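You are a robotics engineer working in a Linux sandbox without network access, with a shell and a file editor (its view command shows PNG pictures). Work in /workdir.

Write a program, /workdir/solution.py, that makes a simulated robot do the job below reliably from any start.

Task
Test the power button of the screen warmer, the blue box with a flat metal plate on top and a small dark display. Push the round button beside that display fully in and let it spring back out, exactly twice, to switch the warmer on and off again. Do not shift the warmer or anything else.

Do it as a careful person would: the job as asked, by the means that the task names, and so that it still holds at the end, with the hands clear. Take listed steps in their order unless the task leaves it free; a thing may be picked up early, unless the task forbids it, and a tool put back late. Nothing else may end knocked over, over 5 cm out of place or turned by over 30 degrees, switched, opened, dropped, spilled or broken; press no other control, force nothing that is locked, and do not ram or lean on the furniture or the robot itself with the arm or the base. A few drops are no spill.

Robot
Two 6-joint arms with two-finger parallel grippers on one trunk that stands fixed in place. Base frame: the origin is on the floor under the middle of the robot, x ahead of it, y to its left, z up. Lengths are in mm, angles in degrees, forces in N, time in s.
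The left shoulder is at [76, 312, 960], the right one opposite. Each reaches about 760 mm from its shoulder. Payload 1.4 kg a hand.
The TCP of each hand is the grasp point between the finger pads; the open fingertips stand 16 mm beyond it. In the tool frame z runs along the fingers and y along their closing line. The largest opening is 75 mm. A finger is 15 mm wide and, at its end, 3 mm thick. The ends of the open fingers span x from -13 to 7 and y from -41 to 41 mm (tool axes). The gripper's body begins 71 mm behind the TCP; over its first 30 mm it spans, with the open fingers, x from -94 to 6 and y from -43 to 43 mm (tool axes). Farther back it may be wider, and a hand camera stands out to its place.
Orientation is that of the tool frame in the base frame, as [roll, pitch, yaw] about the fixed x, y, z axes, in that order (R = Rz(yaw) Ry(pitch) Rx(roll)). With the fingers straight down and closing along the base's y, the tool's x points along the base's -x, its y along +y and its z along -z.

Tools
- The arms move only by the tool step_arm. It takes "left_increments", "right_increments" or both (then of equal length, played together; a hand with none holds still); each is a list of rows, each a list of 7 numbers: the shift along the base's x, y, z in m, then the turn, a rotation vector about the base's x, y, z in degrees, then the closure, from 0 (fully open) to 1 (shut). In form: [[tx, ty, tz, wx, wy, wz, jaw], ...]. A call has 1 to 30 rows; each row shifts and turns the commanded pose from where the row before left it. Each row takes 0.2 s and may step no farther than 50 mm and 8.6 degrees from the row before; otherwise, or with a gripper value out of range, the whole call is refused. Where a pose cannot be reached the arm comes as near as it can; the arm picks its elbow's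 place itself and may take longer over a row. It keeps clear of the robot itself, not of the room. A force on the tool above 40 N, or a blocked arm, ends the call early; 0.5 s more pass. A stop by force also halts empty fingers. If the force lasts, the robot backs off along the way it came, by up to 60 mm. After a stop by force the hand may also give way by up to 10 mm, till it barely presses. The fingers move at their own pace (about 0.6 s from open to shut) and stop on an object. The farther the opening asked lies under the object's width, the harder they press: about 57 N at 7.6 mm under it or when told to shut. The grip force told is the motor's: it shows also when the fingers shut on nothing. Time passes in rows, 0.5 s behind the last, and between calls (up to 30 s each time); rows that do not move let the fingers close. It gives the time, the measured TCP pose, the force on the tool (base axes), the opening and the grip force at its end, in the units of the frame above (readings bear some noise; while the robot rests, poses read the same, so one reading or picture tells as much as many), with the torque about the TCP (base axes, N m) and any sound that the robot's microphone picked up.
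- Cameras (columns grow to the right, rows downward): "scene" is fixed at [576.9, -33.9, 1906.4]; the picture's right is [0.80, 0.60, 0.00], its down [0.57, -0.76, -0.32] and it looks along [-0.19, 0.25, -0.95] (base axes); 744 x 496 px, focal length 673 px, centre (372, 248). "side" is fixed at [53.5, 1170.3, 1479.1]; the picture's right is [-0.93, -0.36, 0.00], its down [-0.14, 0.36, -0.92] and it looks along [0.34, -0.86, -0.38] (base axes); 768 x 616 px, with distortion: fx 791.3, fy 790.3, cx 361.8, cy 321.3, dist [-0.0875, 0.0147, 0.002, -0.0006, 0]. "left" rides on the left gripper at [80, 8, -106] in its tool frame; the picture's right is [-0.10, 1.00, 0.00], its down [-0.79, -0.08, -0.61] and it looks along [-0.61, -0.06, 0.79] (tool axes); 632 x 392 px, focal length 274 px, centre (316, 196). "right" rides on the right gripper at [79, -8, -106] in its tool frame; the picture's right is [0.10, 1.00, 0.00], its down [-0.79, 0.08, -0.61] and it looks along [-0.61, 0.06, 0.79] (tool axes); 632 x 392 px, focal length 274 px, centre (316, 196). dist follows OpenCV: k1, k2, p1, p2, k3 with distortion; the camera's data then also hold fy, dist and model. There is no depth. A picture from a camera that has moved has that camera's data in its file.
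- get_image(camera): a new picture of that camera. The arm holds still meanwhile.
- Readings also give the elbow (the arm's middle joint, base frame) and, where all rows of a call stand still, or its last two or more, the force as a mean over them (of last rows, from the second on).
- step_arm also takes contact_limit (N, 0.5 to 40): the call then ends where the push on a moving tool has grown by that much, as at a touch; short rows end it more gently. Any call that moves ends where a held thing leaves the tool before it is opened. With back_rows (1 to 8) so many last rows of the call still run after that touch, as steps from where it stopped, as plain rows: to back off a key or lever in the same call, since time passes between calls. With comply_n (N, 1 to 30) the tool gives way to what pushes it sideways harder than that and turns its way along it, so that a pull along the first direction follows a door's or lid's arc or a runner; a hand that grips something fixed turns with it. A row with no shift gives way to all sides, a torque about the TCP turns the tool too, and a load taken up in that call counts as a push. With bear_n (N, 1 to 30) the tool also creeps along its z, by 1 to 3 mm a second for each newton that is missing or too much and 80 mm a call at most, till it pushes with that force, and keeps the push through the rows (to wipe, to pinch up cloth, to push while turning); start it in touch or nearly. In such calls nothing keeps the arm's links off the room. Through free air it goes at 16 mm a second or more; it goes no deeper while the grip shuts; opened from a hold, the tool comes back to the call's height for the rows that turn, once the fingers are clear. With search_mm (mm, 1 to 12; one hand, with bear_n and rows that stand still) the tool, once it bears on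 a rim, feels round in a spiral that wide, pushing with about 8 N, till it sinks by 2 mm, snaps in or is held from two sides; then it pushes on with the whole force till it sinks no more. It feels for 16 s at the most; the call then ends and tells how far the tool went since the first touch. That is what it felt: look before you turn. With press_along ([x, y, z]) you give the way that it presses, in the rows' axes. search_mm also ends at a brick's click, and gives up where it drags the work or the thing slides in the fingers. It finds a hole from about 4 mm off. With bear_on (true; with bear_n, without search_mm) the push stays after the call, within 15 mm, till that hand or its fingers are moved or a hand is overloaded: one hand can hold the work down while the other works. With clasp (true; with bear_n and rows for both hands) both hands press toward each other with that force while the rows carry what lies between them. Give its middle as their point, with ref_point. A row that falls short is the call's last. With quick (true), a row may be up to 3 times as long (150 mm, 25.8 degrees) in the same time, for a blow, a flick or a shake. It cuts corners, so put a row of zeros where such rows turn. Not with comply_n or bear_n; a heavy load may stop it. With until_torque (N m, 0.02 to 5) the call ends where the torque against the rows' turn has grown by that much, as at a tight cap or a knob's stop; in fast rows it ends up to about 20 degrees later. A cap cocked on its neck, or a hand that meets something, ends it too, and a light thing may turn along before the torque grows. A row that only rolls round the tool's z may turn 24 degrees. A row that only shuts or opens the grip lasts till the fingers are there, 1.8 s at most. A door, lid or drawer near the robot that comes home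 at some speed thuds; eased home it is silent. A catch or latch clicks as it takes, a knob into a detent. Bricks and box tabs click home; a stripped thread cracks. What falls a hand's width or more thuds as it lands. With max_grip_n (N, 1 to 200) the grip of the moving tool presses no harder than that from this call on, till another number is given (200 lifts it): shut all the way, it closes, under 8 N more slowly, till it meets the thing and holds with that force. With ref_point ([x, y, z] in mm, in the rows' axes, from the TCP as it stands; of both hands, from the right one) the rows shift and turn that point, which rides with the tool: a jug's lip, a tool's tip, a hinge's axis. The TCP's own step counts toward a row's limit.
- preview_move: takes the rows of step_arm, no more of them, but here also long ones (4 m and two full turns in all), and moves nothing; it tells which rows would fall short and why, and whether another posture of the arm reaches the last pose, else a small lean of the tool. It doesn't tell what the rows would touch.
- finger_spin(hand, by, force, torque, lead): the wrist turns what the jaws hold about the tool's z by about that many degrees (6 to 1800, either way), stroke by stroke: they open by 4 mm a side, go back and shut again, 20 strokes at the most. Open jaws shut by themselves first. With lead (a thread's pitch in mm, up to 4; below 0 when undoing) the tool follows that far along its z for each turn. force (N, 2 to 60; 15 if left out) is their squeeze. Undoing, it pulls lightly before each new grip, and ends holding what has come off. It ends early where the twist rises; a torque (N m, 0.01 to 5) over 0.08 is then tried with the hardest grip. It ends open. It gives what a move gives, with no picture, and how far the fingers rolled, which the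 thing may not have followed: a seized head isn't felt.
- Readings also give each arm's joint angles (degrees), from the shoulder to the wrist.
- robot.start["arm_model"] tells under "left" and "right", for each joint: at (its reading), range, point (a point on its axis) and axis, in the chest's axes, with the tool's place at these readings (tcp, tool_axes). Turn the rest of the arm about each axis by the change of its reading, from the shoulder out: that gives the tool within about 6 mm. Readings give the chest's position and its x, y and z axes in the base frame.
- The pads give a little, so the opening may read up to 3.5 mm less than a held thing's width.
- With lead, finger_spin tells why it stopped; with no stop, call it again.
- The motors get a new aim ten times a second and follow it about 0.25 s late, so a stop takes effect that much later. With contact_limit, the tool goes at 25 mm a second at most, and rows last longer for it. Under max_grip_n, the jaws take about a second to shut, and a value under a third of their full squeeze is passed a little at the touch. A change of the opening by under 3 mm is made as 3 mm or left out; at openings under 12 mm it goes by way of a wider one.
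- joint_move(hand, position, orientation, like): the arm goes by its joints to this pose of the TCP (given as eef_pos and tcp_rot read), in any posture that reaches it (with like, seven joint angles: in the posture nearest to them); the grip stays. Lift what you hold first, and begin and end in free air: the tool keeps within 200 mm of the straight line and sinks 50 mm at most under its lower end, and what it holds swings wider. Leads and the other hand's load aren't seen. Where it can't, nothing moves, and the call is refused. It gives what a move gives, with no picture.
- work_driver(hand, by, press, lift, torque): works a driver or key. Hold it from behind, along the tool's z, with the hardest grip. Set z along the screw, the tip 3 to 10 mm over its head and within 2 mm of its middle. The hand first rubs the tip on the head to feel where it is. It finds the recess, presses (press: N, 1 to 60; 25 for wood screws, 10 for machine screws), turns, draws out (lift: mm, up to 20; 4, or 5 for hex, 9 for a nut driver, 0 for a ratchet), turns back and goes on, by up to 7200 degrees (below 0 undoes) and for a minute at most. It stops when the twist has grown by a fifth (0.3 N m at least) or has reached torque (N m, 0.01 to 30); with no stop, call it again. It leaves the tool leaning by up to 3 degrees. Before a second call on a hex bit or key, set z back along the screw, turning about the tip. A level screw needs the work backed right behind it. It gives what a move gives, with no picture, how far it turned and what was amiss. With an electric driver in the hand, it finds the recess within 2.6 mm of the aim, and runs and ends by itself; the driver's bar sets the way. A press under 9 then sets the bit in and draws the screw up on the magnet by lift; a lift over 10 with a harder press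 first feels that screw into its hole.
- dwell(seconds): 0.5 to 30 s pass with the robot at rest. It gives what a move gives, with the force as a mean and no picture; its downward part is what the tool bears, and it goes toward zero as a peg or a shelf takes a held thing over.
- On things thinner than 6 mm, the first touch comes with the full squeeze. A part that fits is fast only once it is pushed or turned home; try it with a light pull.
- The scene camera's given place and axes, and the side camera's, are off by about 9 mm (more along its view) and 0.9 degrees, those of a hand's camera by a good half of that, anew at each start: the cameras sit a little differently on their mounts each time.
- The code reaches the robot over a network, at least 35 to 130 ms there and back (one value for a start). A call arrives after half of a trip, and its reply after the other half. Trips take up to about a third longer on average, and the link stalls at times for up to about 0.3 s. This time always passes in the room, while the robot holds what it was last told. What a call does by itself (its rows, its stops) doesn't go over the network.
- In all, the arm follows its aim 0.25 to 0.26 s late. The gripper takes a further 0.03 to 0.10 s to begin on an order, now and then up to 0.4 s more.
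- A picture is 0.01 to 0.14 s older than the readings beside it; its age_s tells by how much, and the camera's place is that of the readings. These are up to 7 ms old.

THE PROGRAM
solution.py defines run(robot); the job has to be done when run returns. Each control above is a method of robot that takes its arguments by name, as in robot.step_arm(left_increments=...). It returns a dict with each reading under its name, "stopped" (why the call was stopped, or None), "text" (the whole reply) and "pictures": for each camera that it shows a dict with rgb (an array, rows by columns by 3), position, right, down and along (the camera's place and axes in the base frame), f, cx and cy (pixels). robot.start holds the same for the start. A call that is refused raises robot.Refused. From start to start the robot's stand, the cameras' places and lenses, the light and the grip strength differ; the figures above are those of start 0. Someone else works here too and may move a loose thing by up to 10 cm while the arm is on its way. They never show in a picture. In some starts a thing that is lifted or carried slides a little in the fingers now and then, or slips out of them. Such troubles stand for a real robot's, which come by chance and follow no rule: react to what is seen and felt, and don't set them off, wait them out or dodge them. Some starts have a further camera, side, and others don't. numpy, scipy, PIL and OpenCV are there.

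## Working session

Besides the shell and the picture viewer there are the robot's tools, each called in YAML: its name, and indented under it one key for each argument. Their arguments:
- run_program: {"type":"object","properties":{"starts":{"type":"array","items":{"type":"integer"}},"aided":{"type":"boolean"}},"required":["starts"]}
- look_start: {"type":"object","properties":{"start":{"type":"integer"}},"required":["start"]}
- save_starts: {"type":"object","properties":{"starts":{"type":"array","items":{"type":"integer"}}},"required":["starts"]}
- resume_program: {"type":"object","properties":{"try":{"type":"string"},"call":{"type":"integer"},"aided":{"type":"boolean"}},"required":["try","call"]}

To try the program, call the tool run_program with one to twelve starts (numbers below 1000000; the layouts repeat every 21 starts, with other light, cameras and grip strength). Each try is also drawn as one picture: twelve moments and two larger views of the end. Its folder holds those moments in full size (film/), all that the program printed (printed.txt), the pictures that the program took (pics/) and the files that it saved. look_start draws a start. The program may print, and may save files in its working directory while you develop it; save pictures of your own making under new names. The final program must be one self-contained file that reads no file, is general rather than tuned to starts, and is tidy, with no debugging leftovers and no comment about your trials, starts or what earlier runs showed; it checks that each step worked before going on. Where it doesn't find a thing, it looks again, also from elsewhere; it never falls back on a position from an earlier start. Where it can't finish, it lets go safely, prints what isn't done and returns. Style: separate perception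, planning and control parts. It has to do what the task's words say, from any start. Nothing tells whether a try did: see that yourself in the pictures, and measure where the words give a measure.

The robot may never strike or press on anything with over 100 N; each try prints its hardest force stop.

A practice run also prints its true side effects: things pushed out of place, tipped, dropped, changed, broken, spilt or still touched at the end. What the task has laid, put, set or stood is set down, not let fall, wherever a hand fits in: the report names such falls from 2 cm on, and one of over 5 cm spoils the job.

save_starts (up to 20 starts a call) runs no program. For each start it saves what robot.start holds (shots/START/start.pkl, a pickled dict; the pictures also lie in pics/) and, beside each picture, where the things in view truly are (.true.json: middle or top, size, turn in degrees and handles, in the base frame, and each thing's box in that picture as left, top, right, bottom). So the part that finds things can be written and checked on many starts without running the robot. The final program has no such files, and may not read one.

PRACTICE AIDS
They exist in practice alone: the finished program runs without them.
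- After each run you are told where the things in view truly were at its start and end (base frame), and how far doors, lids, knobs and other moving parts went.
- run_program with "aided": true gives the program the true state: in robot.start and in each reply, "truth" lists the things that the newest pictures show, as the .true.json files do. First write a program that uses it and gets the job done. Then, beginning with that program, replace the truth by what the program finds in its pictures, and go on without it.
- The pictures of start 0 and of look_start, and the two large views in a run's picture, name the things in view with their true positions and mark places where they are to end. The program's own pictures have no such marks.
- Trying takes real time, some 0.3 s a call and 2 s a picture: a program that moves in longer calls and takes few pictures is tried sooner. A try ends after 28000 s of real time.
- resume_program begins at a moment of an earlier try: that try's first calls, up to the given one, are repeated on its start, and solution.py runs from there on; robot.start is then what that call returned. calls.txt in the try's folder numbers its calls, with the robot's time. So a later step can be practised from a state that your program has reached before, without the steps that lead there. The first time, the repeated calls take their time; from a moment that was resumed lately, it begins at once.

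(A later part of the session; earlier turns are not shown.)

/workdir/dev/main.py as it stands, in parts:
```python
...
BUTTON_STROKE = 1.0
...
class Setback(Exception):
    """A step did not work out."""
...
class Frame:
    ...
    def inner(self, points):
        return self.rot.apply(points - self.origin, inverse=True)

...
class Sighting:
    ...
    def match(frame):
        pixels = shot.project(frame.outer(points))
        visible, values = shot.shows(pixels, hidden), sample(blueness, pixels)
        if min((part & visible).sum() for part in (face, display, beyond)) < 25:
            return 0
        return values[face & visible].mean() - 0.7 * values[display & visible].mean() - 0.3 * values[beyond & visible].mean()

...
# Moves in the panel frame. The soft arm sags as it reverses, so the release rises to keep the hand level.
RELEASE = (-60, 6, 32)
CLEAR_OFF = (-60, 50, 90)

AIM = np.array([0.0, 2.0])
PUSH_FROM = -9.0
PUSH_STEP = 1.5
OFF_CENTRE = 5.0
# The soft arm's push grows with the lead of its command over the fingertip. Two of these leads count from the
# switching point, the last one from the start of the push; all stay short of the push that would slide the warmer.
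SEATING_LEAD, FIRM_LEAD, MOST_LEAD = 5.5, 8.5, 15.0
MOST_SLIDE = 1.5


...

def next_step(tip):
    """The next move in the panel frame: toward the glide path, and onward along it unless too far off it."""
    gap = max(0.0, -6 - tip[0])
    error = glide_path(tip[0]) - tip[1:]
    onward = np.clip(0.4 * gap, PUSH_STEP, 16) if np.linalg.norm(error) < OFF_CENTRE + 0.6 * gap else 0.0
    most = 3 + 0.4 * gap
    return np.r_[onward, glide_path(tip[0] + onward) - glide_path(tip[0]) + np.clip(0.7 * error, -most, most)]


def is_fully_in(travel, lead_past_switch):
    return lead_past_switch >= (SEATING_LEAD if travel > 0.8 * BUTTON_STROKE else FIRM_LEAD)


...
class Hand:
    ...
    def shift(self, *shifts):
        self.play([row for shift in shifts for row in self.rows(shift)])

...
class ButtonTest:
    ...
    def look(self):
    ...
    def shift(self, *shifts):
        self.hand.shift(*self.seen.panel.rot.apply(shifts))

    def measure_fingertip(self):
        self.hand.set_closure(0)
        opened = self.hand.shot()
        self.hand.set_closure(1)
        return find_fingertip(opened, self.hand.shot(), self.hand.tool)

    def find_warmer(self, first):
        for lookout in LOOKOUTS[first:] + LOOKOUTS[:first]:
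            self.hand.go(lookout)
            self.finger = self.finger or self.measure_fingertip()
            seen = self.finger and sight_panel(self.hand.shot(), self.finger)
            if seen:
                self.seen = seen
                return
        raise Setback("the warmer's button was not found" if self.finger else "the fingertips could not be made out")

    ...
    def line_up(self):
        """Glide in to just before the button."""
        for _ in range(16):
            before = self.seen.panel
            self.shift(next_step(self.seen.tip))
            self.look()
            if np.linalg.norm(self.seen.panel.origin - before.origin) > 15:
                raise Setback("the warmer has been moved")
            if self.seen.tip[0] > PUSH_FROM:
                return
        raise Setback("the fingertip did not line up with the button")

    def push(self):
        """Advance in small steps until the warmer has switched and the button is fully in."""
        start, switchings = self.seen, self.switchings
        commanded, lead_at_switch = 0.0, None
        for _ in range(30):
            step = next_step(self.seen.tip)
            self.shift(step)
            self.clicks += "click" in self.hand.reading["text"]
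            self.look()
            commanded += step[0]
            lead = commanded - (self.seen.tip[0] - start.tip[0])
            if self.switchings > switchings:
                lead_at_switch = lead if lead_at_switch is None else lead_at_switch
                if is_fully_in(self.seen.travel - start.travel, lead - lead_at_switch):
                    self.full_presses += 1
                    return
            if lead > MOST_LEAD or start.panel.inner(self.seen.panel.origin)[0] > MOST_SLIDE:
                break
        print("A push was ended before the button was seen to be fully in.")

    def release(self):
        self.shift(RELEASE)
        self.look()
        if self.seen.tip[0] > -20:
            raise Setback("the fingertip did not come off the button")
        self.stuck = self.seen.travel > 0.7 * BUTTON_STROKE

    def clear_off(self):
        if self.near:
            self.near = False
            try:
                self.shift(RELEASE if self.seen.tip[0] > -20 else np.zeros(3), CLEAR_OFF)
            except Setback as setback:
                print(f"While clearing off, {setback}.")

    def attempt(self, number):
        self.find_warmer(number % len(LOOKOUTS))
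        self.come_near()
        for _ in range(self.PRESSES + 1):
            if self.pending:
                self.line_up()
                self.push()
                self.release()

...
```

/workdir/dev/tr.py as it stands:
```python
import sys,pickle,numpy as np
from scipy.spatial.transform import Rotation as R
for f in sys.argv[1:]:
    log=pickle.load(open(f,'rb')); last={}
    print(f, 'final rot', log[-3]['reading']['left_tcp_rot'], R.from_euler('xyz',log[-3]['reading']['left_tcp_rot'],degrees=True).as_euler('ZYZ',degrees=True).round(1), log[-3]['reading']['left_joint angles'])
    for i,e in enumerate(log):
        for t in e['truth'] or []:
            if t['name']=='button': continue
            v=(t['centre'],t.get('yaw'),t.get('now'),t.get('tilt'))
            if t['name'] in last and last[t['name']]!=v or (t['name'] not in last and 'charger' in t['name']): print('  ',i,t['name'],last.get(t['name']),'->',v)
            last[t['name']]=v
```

```bash
cd /workdir; for s in 1 4 3; do cut -c1-175 runs/009_start$s/trace.txt | sed 's/cmd \[[^]]*\] //; s/F \[[^]]*\] //' | awk 'NR<48'; echo; done; python dev/tr.py runs/009_start*/log.pkl | grep -v None\ -\>
```

```text
finger [  7.8 -14.7 144.8]
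 2 find_warmer tip [-234.4  260.4  150.4] trav -0.55 lit 0 W [677.2 -25.3 933. ] now -0.0 [670.0, -18.0, 928.0] q 95.8 
 3 come_near   tip [-104.9  100.6   78.4] trav -0.03 lit 0 W [673.7 -29.4 933.3] now -0.0 [670.0, -18.0, 928.0] q 101.2 
 4 come_near   tip [-64.9  35.   41.8] trav  0.05 lit 0 W [674.3 -26.5 932.7] now -0.0 [670.0, -18.0, 928.0] q 88.3 
 5 line_up     tip [-48.1  16.7  28.9] trav  0.03 lit 0 W [674.9 -25.9 932.4] now -0.0 [670.0, -18.0, 928.0] q 82.0 
 6 line_up     tip [-31.4   5.7  16.7] trav  0.06 lit 0 W [674.8 -24.8 932.5] now -0.0 [670.0, -18.0, 928.0] q 76.5 
 7 line_up     tip [-22.6  -0.1   8.3] trav  0.10 lit 0 W [674.9 -24.1 932.8] now -0.0 [670.0, -18.0, 928.0] q 73.1 
 8 line_up     tip [-17.4  -3.5   4.4] trav  0.11 lit 0 W [675.9 -22.2 933. ] now -0.0 [670.0, -18.0, 928.0] q 70.9 
 9 line_up     tip [-15.   -4.2   3. ] trav  0.12 lit 0 W [676.7 -20.8 932.9] now -0.0 [670.0, -18.0, 928.0] q 70.0 
10 line_up     tip [-11.   -0.2  -0.4] trav  0.07 lit 0 W [676.8 -20.9 932.8] now -0.0 [670.0, -18.0, 928.0] q 69.5 
11 line_up     tip [-8.8 -0.6  2.6] trav  0.08 lit 0 W [676.8 -20.7 933.1] now -0.0 [670.0, -18.0, 928.0] q 68.4 
12 push        tip [-6.7 -0.8  2.5] trav  0.08 lit 0 W [676.7 -20.8 933.2] now -0.0 [670.0, -18.0, 928.0] q 67.6 
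13 push        tip [-5.4 -0.4  2.4] trav  0.09 lit 0 W [676.7 -20.8 933.2] now -0.0 [670.0, -18.0, 928.0] q 67.1 
14 push        tip [-3.8 -0.3  2.1] trav  0.10 lit 0 W [676.8 -20.5 933.2] now -0.0 [670.0, -18.0, 928.0] q 66.6 
15 push        tip [-3.  -0.3  1.7] trav  0.10 lit 0 W [677.1 -20.8 933. ] now -0.0 [670.0, -18.0, 928.0] q 65.9 
16 push        tip [-2.8 -1.2 -0.3] trav  0.12 lit 0 W [676.8 -20.4 933.3] now 0.0 [670.0, -18.0, 928.0] q 65.7 
17 push        tip [-2.4 -1.7  0.2] trav  0.58 lit 1 W [676.9 -20.2 933.1] now 0.5 [671.0, -18.0, 928.0] q 64.7 CLICK
18 push        tip [-1.9 -0.7 -0.1] trav  1.04 lit 1 W [676.9 -20.2 933.4] now 0.9 [671.0, -18.0, 928.0] q 64.2 
19 push        tip [-1.8 -1.1  0.8] trav  1.10 lit 1 W [677.  -19.9 933.1] now 1.0 [671.0, -18.0, 928.0] q 63.9 
20 push        tip [-1.8 -1.2 -0.7] trav  1.11 lit 1 W [677.5 -19.9 933.2] now 1.0 [671.0, -18.0, 928.0] q 63.1 
21 push        tip [-1.9 -1.9  0.8] trav  1.10 lit 1 W [677.3 -19.9 933.3] now 1.0 [671.0, -18.0, 928.0] q 62.6 
22 push        tip [-1.9 -1.7 -1.6] trav  1.09 lit 1 W [677.2 -19.7 933.4] now 1.0 [671.0, -18.0, 928.0] q 62.1 
23 release     tip [-2.2 -1.5 -3.4] trav  0.72 lit 1 W [677.3 -19.7 934.2] now 0.6 [671.0, -18.0, 928.0] q 62.4 
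24 release     tip [-4.8  2.9 -3.7] trav  0.07 lit 1 W [677.3 -20.1 934.3] now -0.0 [670.0, -18.0, 928.0] q 65.0 
25 release     tip [-9.1  7.2  1.4] trav  0.10 lit 1 W [676.8 -20.7 934.1] now -0.0 [670.0, -18.0, 928.0] q 67.7 
26 release     tip [-13.3  10.6   5.8] trav  0.06 lit 1 W [675.9 -22.8 934.2] now -0.0 [670.0, -18.0, 928.0] q 69.6 
27 release     tip [-17.9  14.1   8.8] trav  0.12 lit 1 W [675. -24. 934.] now -0.0 [670.0, -18.0, 928.0] q 71.8 
28 release     tip [-23.7  15.6  12.4] trav  0.09 lit 1 W [674.8 -24.6 934.1] now -0.0 [670.0, -18.0, 928.0] q 73.8 
29 release     tip [-29.4  16.5  16.2] trav  0.08 lit 1 W [674.8 -24.6 933.8] now -0.0 [670.0, -18.0, 928.0] q 75.6 
30 release     tip [-35.1  17.9  19.8] trav  0.06 lit 1 W [674.6 -25.  934. ] now -0.0 [670.0, -18.0, 928.0] q 77.5 
31 release     tip [-41.5  18.8  24.2] trav  0.07 lit 1 W [675.1 -25.4 933.5] now -0.0 [670.0, -18.0, 928.0] q 79.1 
32 release     tip [-47.   19.3  27.4] trav  0.08 lit 1 W [674.5 -25.  934. ] now -0.0 [670.0, -18.0, 928.0] q 80.8 
33 line_up     tip [-32.3   8.9  30.4] trav  0.07 lit 1 W [674.8 -25.5 932.7] now -0.0 [670.0, -18.0, 928.0] q 75.6 
34 line_up     tip [-23.4   0.5   9.5] trav  0.08 lit 1 W [675.1 -24.7 932.6] now -0.0 [670.0, -18.0, 928.0] q 72.2 
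35 line_up     tip [-16.6  -4.    6.9] trav  0.10 lit 1 W [675.3 -23.5 932.7] now -0.0 [670.0, -18.0, 928.0] q 69.7 
36 line_up     tip [-15.7  -4.6   1.3] trav  0.12 lit 1 W [676.8 -20.8 932.9] now -0.0 [670.0, -18.0, 928.0] q 69.4 
37 line_up     tip [-10.2  -1.9   2.6] trav  0.10 lit 1 W [676.6 -20.8 932.9] now -0.0 [670.0, -18.0, 928.0] q 68.4 
38 line_up     tip [-8.8 -1.4  3. ] trav  0.09 lit 1 W [676.7 -20.6 933.1] now -0.0 [670.0, -18.0, 928.0] q 67.9 
39 push        tip [-7.2  0.7  1.9] trav  0.09 lit 1 W [676.7 -20.9 932.9] now -0.0 [670.0, -18.0, 928.0] q 67.8 
40 push        tip [-5.7 -0.2  1.7] trav  0.12 lit 1 W [676.6 -20.7 933.2] now -0.0 [670.0, -18.0, 928.0] q 67.2 
41 push        tip [-5.  -0.4  1.7] trav  0.11 lit 1 W [676.9 -20.7 933. ] now -0.0 [670.0, -18.0, 928.0] q 66.9 
42 push        tip [-3.8  0.1  2.1] trav  0.11 lit 1 W [676.8 -20.8 933.1] now -0.0 [670.0, -18.0, 928.0] q 66.3 
43 push        tip [-3.  -0.4  0.8] trav  0.09 lit 1 W [676.7 -20.6 933.1] now -0.0 [670.0, -18.0, 928.0] q 65.7 
44 push        tip [-2.6 -1.4 -0. ] trav  0.35 lit 1 W [676.8 -20.4 933.1] now 0.3 [671.0, -18.0, 928.0] q 64.9 
45 push        tip [-2.4 -1.9 -0.6] trav  0.65 lit 0 W [677.2 -20.1 933.4] now 0.6 [671.0, -18.0, 928.0] q 64.2 CLICK
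46 push        tip [-2.  -0.9 -0. ] trav  1.01 lit 0 W [677.  -20.3 933.3] now 0.9 [671.0, -18.0, 928.0] q 63.9 
47 push        tip [-1.8 -1.3  0.9] trav  1.09 lit 0 W [677.3 -20.  933.4] now 1.0 [671.0, -18.0, 928.0] q 63.4 

finger [ -4.   -9.1 151.5]
 2 find_warmer tip [-225.3  258.1  147.9] trav  0.04 lit 0 W [681.  -27.3 937.9] now -0.0 [670.0, -18.0, 928.0] q 95.2 
 3 come_near   tip [-97.9 101.3  84.9] trav -0.10 lit 0 W [667.5 -35.6 933.1] now -0.0 [670.0, -18.0, 928.0] q 98.9 
 4 come_near   tip [-64.3  37.7  40.6] trav -0.01 lit 0 W [667.2 -35.6 934.6] now -0.0 [670.0, -18.0, 928.0] q 84.5 
 5 line_up     tip [-45.   18.6  28.3] trav  0.13 lit 0 W [666.  -35.  934.9] now -0.0 [670.0, -18.0, 928.0] q 77.4 
 6 line_up     tip [-28.4   7.3  15. ] trav  0.07 lit 0 W [666.  -35.3 934.7] now -0.0 [670.0, -18.0, 928.0] q 70.9 
 7 line_up     tip [-19.1   0.5   6.9] trav  0.10 lit 0 W [665.5 -35.2 934.4] now -0.0 [670.0, -18.0, 928.0] q 66.6 
 8 line_up     tip [-15.1  -2.2   4.6] trav  0.09 lit 0 W [666.  -34.1 934.6] now -0.0 [670.0, -18.0, 928.0] q 64.8 
 9 line_up     tip [-13.1  -3.4   2.6] trav  0.13 lit 0 W [666.9 -32.5 934.5] now -0.0 [670.0, -18.0, 928.0] q 63.9 
10 line_up     tip [-11.4  -1.8   2.5] trav  0.11 lit 0 W [666.9 -32.3 933.9] now -0.0 [670.0, -18.0, 928.0] q 63.6 
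11 line_up     tip [-9.5 -0.6  1.6] trav  0.10 lit 0 W [667.1 -32.2 933.8] now -0.0 [670.0, -18.0, 928.0] q 63.1 
12 line_up     tip [-8.1 -1.1  3. ] trav  0.14 lit 0 W [667.1 -32.2 934. ] now -0.0 [670.0, -18.0, 928.0] q 62.3 
13 push        tip [-6.  -0.3  2.1] trav  0.06 lit 0 W [667.3 -32.1 933.9] now -0.0 [670.0, -18.0, 928.0] q 61.7 
14 push        tip [-5.   0.1  2.4] trav  0.05 lit 0 W [667.1 -32.3 933.6] now -0.0 [670.0, -18.0, 928.0] q 61.3 
15 push        tip [-3.3 -0.1  2.6] trav  0.11 lit 0 W [667.1 -32.  933.9] now -0.0 [670.0, -18.0, 928.0] q 60.7 
16 push        tip [-3.3 -0.8  0.4] trav  0.05 lit 0 W [667.1 -31.8 933.8] now -0.0 [670.0, -18.0, 928.0] q 60.5 
17 push        tip [-3.1 -0.7 -0.6] trav  0.16 lit 0 W [667.2 -31.6 933.7] now 0.1 [670.0, -18.0, 928.0] q 59.7 
18 push        tip [-2.8 -0.8  0.4] trav  0.48 lit 0 W [667.2 -31.7 933.8] now 0.4 [671.0, -18.0, 928.0] q 59.1 
19 push        tip [-2.2 -1.5 -0. ] trav  1.00 lit 1 W [667.4 -31.5 933.8] now 1.0 [671.0, -18.0, 928.0] q 58.0 CLICK
20 push        tip [-2.2 -1.7  0.6] trav  1.03 lit 1 W [667.3 -31.2 933.9] now 1.0 [671.0, -18.0, 928.0] q 57.8 
21 push        tip [-2.2 -2.   0.2] trav  1.02 lit 1 W [667.4 -31.  933.8] now 1.0 [671.0, -18.0, 928.0] q 56.8 
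22 push        tip [-2.2 -0.7 -0.7] trav  1.03 lit 1 W [667.5 -31.2 934. ] now 1.0 [671.0, -18.0, 928.0] q 56.4 
23 push        tip [-2.2 -0.7 -0.1] trav  1.05 lit 1 W [667.6 -31.2 933.8] now 1.0 [671.0, -18.0, 928.0] q 55.4 
24 release     tip [-3.   1.3 -9.3] trav  0.26 lit 1 W [667.  -30.9 935.1] now 0.2 [671.0, -18.0, 928.0] q 57.0 
25 release     tip [-5.1  4.7 -2.3] trav  0.12 lit 1 W [666.8 -31.4 935. ] now -0.0 [670.0, -18.0, 928.0] q 59.9 
26 release     tip [-9.3  8.8  1.2] trav  0.06 lit 1 W [666.9 -32.9 934.9] now -0.0 [670.0, -18.0, 928.0] q 62.1 
27 release     tip [-13.4  12.2   4.9] trav  0.05 lit 1 W [665.8 -34.8 934.8] now -0.0 [670.0, -18.0, 928.0] q 64.3 
28 release     tip [-18.7  15.4   8.5] trav  0.07 lit 1 W [665.8 -35.5 934.8] now -0.0 [670.0, -18.0, 928.0] q 66.6 
29 release     tip [-24.7  15.2  12.3] trav  0.10 lit 1 W [665.9 -35.2 935. ] now -0.0 [670.0, -18.0, 928.0] q 68.6 
30 release     tip [-30.8  15.8  15.6] trav  0.03 lit 1 W [666.1 -35.3 935.3] now -0.0 [670.0, -18.0, 928.0] q 70.6 
31 release     tip [-36.1  16.9  18.6] trav  0.11 lit 1 W [665.7 -34.7 935.5] now -0.0 [670.0, -18.0, 928.0] q 72.6 
32 release     tip [-42.   16.9  22. ] trav  0.11 lit 1 W [665.7 -34.7 936. ] now -0.0 [670.0, -18.0, 928.0] q 74.2 
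33 release     tip [-48.3  17.4  25.6] trav  0.08 lit 1 W [666.3 -35.  936.1] now -0.0 [670.0, -18.0, 928.0] q 75.8 
34 line_up     tip [-34.3   8.   30.1] trav  0.04 lit 1 W [667.1 -34.6 934.5] now -0.0 [670.0, -18.0, 928.0] q 70.8 
35 line_up     tip [-23.8   0.9  12. ] trav  0.07 lit 1 W [666.4 -34.9 934.4] now -0.0 [670.0, -18.0, 928.0] q 67.0 
36 line_up     tip [-17.1  -3.7   7.3] trav  0.07 lit 1 W [667.2 -32.9 934.3] now -0.0 [670.0, -18.0, 928.0] q 64.5 
37 line_up     tip [-13.7  -3.    2.2] trav  0.08 lit 1 W [667.1 -32.  934.2] now -0.0 [670.0, -18.0, 928.0] q 63.7 
38 line_up     tip [-10.    0.1   3. ] trav  0.10 lit 1 W [667.  -32.2 933.9] now -0.0 [670.0, -18.0, 928.0] q 63.2 
39 line_up     tip [-7.8 -1.   3.3] trav  0.10 lit 1 W [667.2 -32.3 934. ] now -0.0 [670.0, -18.0, 928.0] q 62.2 
40 push        tip [-6.6 -0.7  2.8] trav  0.13 lit 1 W [667.1 -32.  933.9] now -0.0 [670.0, -18.0, 928.0] q 61.9 
41 push        tip [-5.5 -0.4  1.4] trav  0.07 lit 1 W [667.2 -32.  933.6] now -0.0 [670.0, -18.0, 928.0] q 61.5 
42 push        tip [-3.4  0.1  1.9] trav  0.08 lit 1 W [667.1 -31.9 933.7] now -0.0 [670.0, -18.0, 928.0] q 60.8 
43 push        tip [-3.1 -0.6 -0.2] trav  0.20 lit 1 W [666.9 -31.9 933.8] now 0.1 [671.0, -18.0, 928.0] q 59.6 
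44 push        tip [-3.1 -0.8  0.4] trav  0.15 lit 1 W [667.2 -31.7 934.1] now 0.0 [670.0, -18.0, 928.0] q 59.4 
45 push        tip [-2.5 -1.4  2. ] trav  0.67 lit 0 W [667.3 -31.5 934. ] now 0.6 [671.0, -18.0, 928.0] q 58.6 CLICK
46 push        tip [-2.3 -0.6  2.1] trav  1.02 lit 0 W [667.6 -31.7 933.7] now 1.0 [671.0, -18.0, 928.0] q 58.6 
47 push        tip [-2.1 -1.1 -1.4] trav  1.07 lit 0 W [667.4 -31.4 933.9] now 1.0 [671.0, -18.0, 928.0] q 57.8 

finger [  1.  -17.9 151.2]
 2 find_warmer tip [-225.6  160.   142.9] trav -0.40 lit 0 W [681.2  70.7 936.6] now -0.0 [670.0, 82.0, 928.0] q 95.6 
 3 come_near   tip [-108.1   92.2   92.1] trav -0.02 lit 0 W [677.6  67.9 931. ] now -0.0 [670.0, 82.0, 928.0] q 104.6 
 4 come_near   tip [-66.   37.3  35.5] trav  0.07 lit 0 W [676.8  71.3 928.9] now -0.0 [670.0, 82.0, 928.0] q 96.8 
 5 line_up     tip [-47.9  17.4  31.9] trav  0.07 lit 0 W [676.3  71.9 928.5] now -0.0 [670.0, 82.0, 928.0] q 91.0 
 6 line_up     tip [-33.6   7.1  16.3] trav  0.00 lit 0 W [676.8  72.6 928.1] now -0.0 [670.0, 82.0, 928.0] q 86.5 
 7 line_up     tip [-20.3   0.2   9.2] trav  0.01 lit 0 W [676.6  72.9 927.9] now -0.0 [670.0, 82.0, 928.0] q 82.5 
 8 line_up     tip [-14.6  -2.6   5.7] trav -0.03 lit 0 W [677.   74.3 927.8] now -0.0 [670.0, 82.0, 928.0] q 80.6 
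 9 line_up     tip [-14.1  -2.8   1.3] trav  0.00 lit 0 W [677.7  76.1 927.6] now -0.0 [670.0, 82.0, 928.0] q 80.4 
10 line_up     tip [-11.3  -2.1   2.3] trav  0.01 lit 0 W [677.7  76.6 927.7] now -0.0 [670.0, 82.0, 928.0] q 79.7 
11 line_up     tip [-8.9  0.8  2.3] trav -0.03 lit 0 W [678.2  76.2 927.5] now -0.0 [670.0, 82.0, 928.0] q 79.2 
12 push        tip [-6.8 -0.4  2. ] trav  0.03 lit 0 W [677.6  76.5 928. ] now -0.0 [670.0, 82.0, 928.0] q 78.6 
13 push        tip [-5.2 -0.5  1.8] trav -0.00 lit 0 W [678.   76.4 927.6] now -0.0 [670.0, 82.0, 928.0] q 77.9 
14 push        tip [-3.8  0.3  1.9] trav -0.02 lit 0 W [678.   76.6 927.8] now -0.0 [670.0, 82.0, 928.0] q 77.6 
15 push        tip [-3.7  0.1 -1.3] trav  0.00 lit 0 W [678.3  76.4 928. ] now -0.0 [670.0, 82.0, 928.0] q 77.1 
16 push        tip [-3.1  0.2  0.8] trav  0.35 lit 0 W [677.9  77.2 927.7] now 0.3 [671.0, 82.0, 928.0] q 76.3 
17 push        tip [-2.3 -0.2 -0.5] trav  0.95 lit 1 W [678.   77.5 927.9] now 0.9 [671.0, 82.0, 928.0] q 75.6 CLICK
18 push        tip [-2.5 -0.5 -1.2] trav  1.01 lit 1 W [678.   77.1 927.8] now 1.0 [671.0, 82.0, 928.0] q 74.9 
19 push        tip [-2.4 -0.8 -0. ] trav  1.03 lit 1 W [677.9  77.2 927.7] now 1.0 [671.0, 82.0, 928.0] q 73.9 
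20 push        tip [-2.4 -0.9 -0.2] trav  1.02 lit 1 W [678.2  77.5 927.5] now 1.0 [671.0, 82.0, 928.0] q 73.3 
21 push        tip [-2.4 -0.9 -0.1] trav  1.00 lit 1 W [678.1  77.6 927.8] now 1.0 [671.0, 82.0, 928.0] q 72.7 
22 release     tip [-3.3 -0.3 -3.1] trav  0.22 lit 1 W [678.   77.5 928.5] now 0.2 [671.0, 82.0, 928.0] q 73.3 
23 release     tip [-5.3  0.8  1.4] trav  0.05 lit 1 W [678.   77.2 928.9] now -0.0 [670.0, 82.0, 928.0] q 75.3 
24 release     tip [-10.1   3.8   5.3] trav  0.09 lit 1 W [677.6  76.6 928.8] now -0.0 [670.0, 82.0, 928.0] q 77.3 
25 release     tip [-14.4   6.3   9.6] trav  0.04 lit 1 W [677.4  75.3 929. ] now -0.0 [670.0, 82.0, 928.0] q 78.8 
26 release     tip [-20.3   9.8  13.4] trav  0.01 lit 1 W [676.9  73.8 929. ] now -0.0 [670.0, 82.0, 928.0] q 80.8 
27 release     tip [-23.9  11.5  17. ] trav  0.02 lit 1 W [676.2  73.1 929.3] now -0.0 [670.0, 82.0, 928.0] q 82.1 
28 release     tip [-29.7  11.8  20.3] trav  0.03 lit 1 W [676.7  72.7 929.2] now -0.0 [670.0, 82.0, 928.0] q 83.5 
29 release     tip [-36.5  12.8  23.3] trav  0.04 lit 1 W [676.3  72.6 929.1] now -0.0 [670.0, 82.0, 928.0] q 85.5 
30 release     tip [-43.   14.4  26.4] trav  0.04 lit 1 W [676.6  71.8 929. ] now -0.0 [670.0, 82.0, 928.0] q 87.2 
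31 release     tip [-49.1  14.7  30.4] trav  0.09 lit 1 W [676.4  71.8 929. ] now -0.0 [670.0, 82.0, 928.0] q 88.8 
32 line_up     tip [-37.1   7.4  25.9] trav  0.03 lit 1 W [676.6  72.2 928.1] now -0.0 [670.0, 82.0, 928.0] q 85.5 
33 line_up     tip [-23.3   0.3  11.7] trav  0.01 lit 1 W [676.4  73.1 927.8] now -0.0 [670.0, 82.0, 928.0] q 81.9 
34 line_up     tip [-17.9  -2.3   6.1] trav -0.01 lit 1 W [677.2  74.5 927.7] now -0.0 [670.0, 82.0, 928.0] q 80.3 
35 line_up     tip [-13.8  -4.2   3.5] trav  0.00 lit 1 W [678.   76.5 927.6] now -0.0 [670.0, 82.0, 928.0] q 79.1 
36 line_up     tip [-11.7  -0.6   2.1] trav -0.02 lit 1 W [677.9  76.2 927.7] now -0.0 [670.0, 82.0, 928.0] q 78.9 
37 line_up     tip [-8.5 -1.6  4.6] trav -0.03 lit 1 W [678.3  76.3 927.6] now -0.0 [670.0, 82.0, 928.0] q 78.0 
38 push        tip [-6.8  1.1  2.8] trav  0.01 lit 1 W [678.   76.6 927.9] now -0.0 [670.0, 82.0, 928.0] q 77.8 
39 push        tip [-5.4  0.5  0.9] trav  0.01 lit 1 W [677.9  76.3 928. ] now -0.0 [670.0, 82.0, 928.0] q 77.4 
40 push        tip [-3.7 -0.5  2.2] trav  0.02 lit 1 W [677.9  76.7 927.7] now -0.0 [670.0, 82.0, 928.0] q 76.7 
41 push        tip [-3.2 -0.9  0.2] trav  0.35 lit 1 W [677.8  76.7 927.7] now 0.4 [671.0, 82.0, 928.0] q 76.0 
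42 push        tip [-2.7 -1.9  1.4] trav  0.79 lit 0 W [678.1  77.2 927.5] now 0.8 [671.0, 82.0, 928.0] q 75.5 CLICK
43 push        tip [-2.4 -1.4  1.2] trav  0.96 lit 0 W [677.9  77.2 927.9] now 0.9 [671.0, 82.0, 928.0] q 75.3 
44 push        tip [-2.3 -1.4 -1.9] trav  1.07 lit 0 W [678.   77.4 927.9] now 1.0 [671.0, 82.0, 928.0] q 74.9 
45 push        tip [-2.5 -1.1 -1.5] trav  1.00 lit 0 W [678.2  77.4 927.8] now 1.0 [671.0, 82.0, 928.0] q 74.0 
46 push        tip [-2.6 -0.4 -0.5] trav  1.02 lit 0 W [678.4  77.6 927.6] now 1.0 [671.0, 82.0, 928.0] q 73.5 
47 release     tip [-2.8 -0.4 -2.4] trav  0.57 lit 0 W [677.9  77.6 928.3] now 0.6 [671.0, 82.0, 928.0] q 73.8 

runs/009_start1/log.pkl final rot [124.5, 5.8, 58.2] [-35.8 124.3  83. ] [31.0, 40.9, 0.0, 77.5, 6.0, 86.1, -85.6]
runs/009_start3/log.pkl final rot [126.7, 10.2, 74.2] [-23.3 126.   77.4] [24.7, 32.6, 0.0, 86.8, 6.6, 91.1, -76.5]
runs/009_start4/log.pkl final rot [124.2, 6.5, 66.4] [-28.  124.   82.2] [34.1, 42.5, 0.0, 72.9, 8.8, 95.1, -78.7]
```

```bash
cd /workdir; python - <<'EOF'
s=open('dev/main.py').read()
def rep(a,b):
    global s
    assert s.count(a)==1,(s.count(a),a)
    s=s.replace(a,b)
rep('''RELEASE = (-60, 6, 32)
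CLEAR_OFF = (-60, 50, 90)

AIM = np.array([0.0, 2.0])
PUSH_FROM = -9.0
PUSH_STEP = 1.5
OFF_CENTRE = 5.0
''','''LET_GO, STAND_OFF, CLEAR_OFF = (-15, -2, 14), (-45, 8, 18), (-50, 50, 80)

# The spot aimed at (y, z), how far off it the fingertip may stray, and the depth at which the push begins.
AIM, OFF_CENTRE, PUSH_FROM = np.array([0.0, 2.0]), 5.5, -9.0
FEELING_STEP = 1.5
# Pushing bends the arm downward and the fingertip would slide along, so a step on the button also rises.
PRESSING_STEP = np.array([2.5, 0.5, 2.6])
''')
rep('''SEATING_LEAD, FIRM_LEAD, MOST_LEAD = 5.5, 8.5, 15.0
MOST_SLIDE = 1.5
''','''SEATING_LEAD, FIRM_LEAD, MOST_LEAD = 4.0, 6.5, 15.0
MOST_SLIDE = 2.0
''')
rep('''def next_step(tip):
    """The next move in the panel frame: toward the glide path, and onward along it unless too far off it."""''',
'''def gliding_step(tip):
    """The next move through free air, in the panel frame: toward the glide path, and along it unless far off it."""''')
rep('np.clip(0.4 * gap, PUSH_STEP, 16)','np.clip(0.4 * gap, FEELING_STEP, 16)')
rep('''def is_fully_in(''','''def pressing_step(tip):
    """The next move against the button, in the panel frame, keeping the fingertip on it."""
    return PRESSING_STEP + np.r_[0, np.clip(0.5 * (AIM - tip[1:]), -2, 2)]


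def is_fully_in(''')
rep('self.shift(next_step(self.seen.tip))','self.shift(gliding_step(self.seen.tip))')
a=s.index('    def push(self):'); b=s.index('    def attempt(self')
s=s[:a]+'''    def push(self):
        """Feel forward until the button gives, then press on until the warmer has switched and the button is fully in."""
        start, switchings = self.seen, self.switchings
        commanded, touch, lead_at_switch = 0.0, None, None
        for _ in range(30):
            step = pressing_step(self.seen.tip) if touch else gliding_step(self.seen.tip)
            self.shift(step)
            self.clicks += "click" in self.hand.reading["text"]
            self.look()
            commanded += step[0]
            lead = commanded - (self.seen.tip[0] - start.tip[0])
            travel = self.seen.travel - start.travel
            switched = self.switchings > switchings
            if switched or travel > 0.25 * BUTTON_STROKE:
                touch = touch or self.seen
            if switched:
                lead_at_switch = lead if lead_at_switch is None else lead_at_switch
                if is_fully_in(travel, lead - lead_at_switch):
                    self.full_presses += 1
                    return
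            if lead > MOST_LEAD or (touch and touch.panel.inner(self.seen.panel.origin)[0] > MOST_SLIDE):
                break
        print("A push was ended before the button was seen to be fully in.")

    def release(self):
        self.shift(LET_GO, STAND_OFF)
        self.look()
        if self.seen.tip[0] > -20:
            raise Setback("the fingertip did not come off the button")
        self.stuck = self.seen.travel > 0.7 * BUTTON_STROKE

    def clear_off(self):
        if self.near:
            self.near = False
            try:
                self.shift(LET_GO, CLEAR_OFF)
            except Setback as setback:
                print(f"While clearing off, {setback}.")

'''+s[b:]
rep('self.finger = self.finger or self.measure_fingertip()','self.finger = self.measure_fingertip() or self.finger')
open('dev/main.py','w').write(s)
EOF
cat dev/main.py dev/wrap.py > solution.py; python -c "import solution"
cat > dev/summ.py <<'EOF'
import sys,re,glob,os,pickle,numpy as np
for d in sys.argv[1:]:
    L=open(d+'/trace.txt').read().split('\n')
    rows=[]
    for l in L[1:]:
        m=re.match(r'\s*(\d+) (\w+)\s+cmd \[(.*?)\] tip \[(.*?)\] trav\s+(\S+) lit (\d) W \[(.*?)\] F \[(.*?)\] now (\S+) .* q (\S+) ?(\w*)',l)
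        if m: rows.append(dict(i=int(m[1]),tag=m[2],cmd=np.array(m[3].split(),float),tip=np.array(m[4].split(),float),tr=float(m[5]),lit=int(m[6]),W=np.array(m[7].split(),float),now=m[9],q=m[10],ck=m[11]))
    out=[];cur=[]
    for k,r in enumerate(rows):
        if r['tag']=='push':
            if not cur: st=rows[k-1]
            cur.append(r)
        elif cur:
            e=cur[-1]; lead=e['cmd'][0]-st['cmd'][0]-(e['tip'][0]-st['tip'][0])
            seq=' '.join((c['now'] if c['now']!='None' else f"{c['tr']-st['tr']:.1f}")+('*' if c['ck'] else '') for c in cur if c['tr']-st['tr']>0.12 or c['ck'])
            off=max(np.hypot(c['tip'][1],c['tip'][2]+2.4) for c in cur if c['tip'][0]>e['tip'][0]-1.5)
            out.append(f"[{seq}] tr {e['tr']-st['tr']:.2f} x {e['tip'][0]} lead {lead:.1f} off {off:.1f} dW {e['W'][0]-st['W'][0]:.1f} rel {r['tr']:.2f}"); cur=[]
    zmin=min(r['tip'][2] for r in rows)
    print(os.path.basename(d),L[0][7:],'n',len(rows),'miss',sum('NOT SEEN' in l for l in L),'q',rows[-2]['q'],'zmin',zmin,'|',' | '.join(out))
EOF
```

```text
(no output)
```

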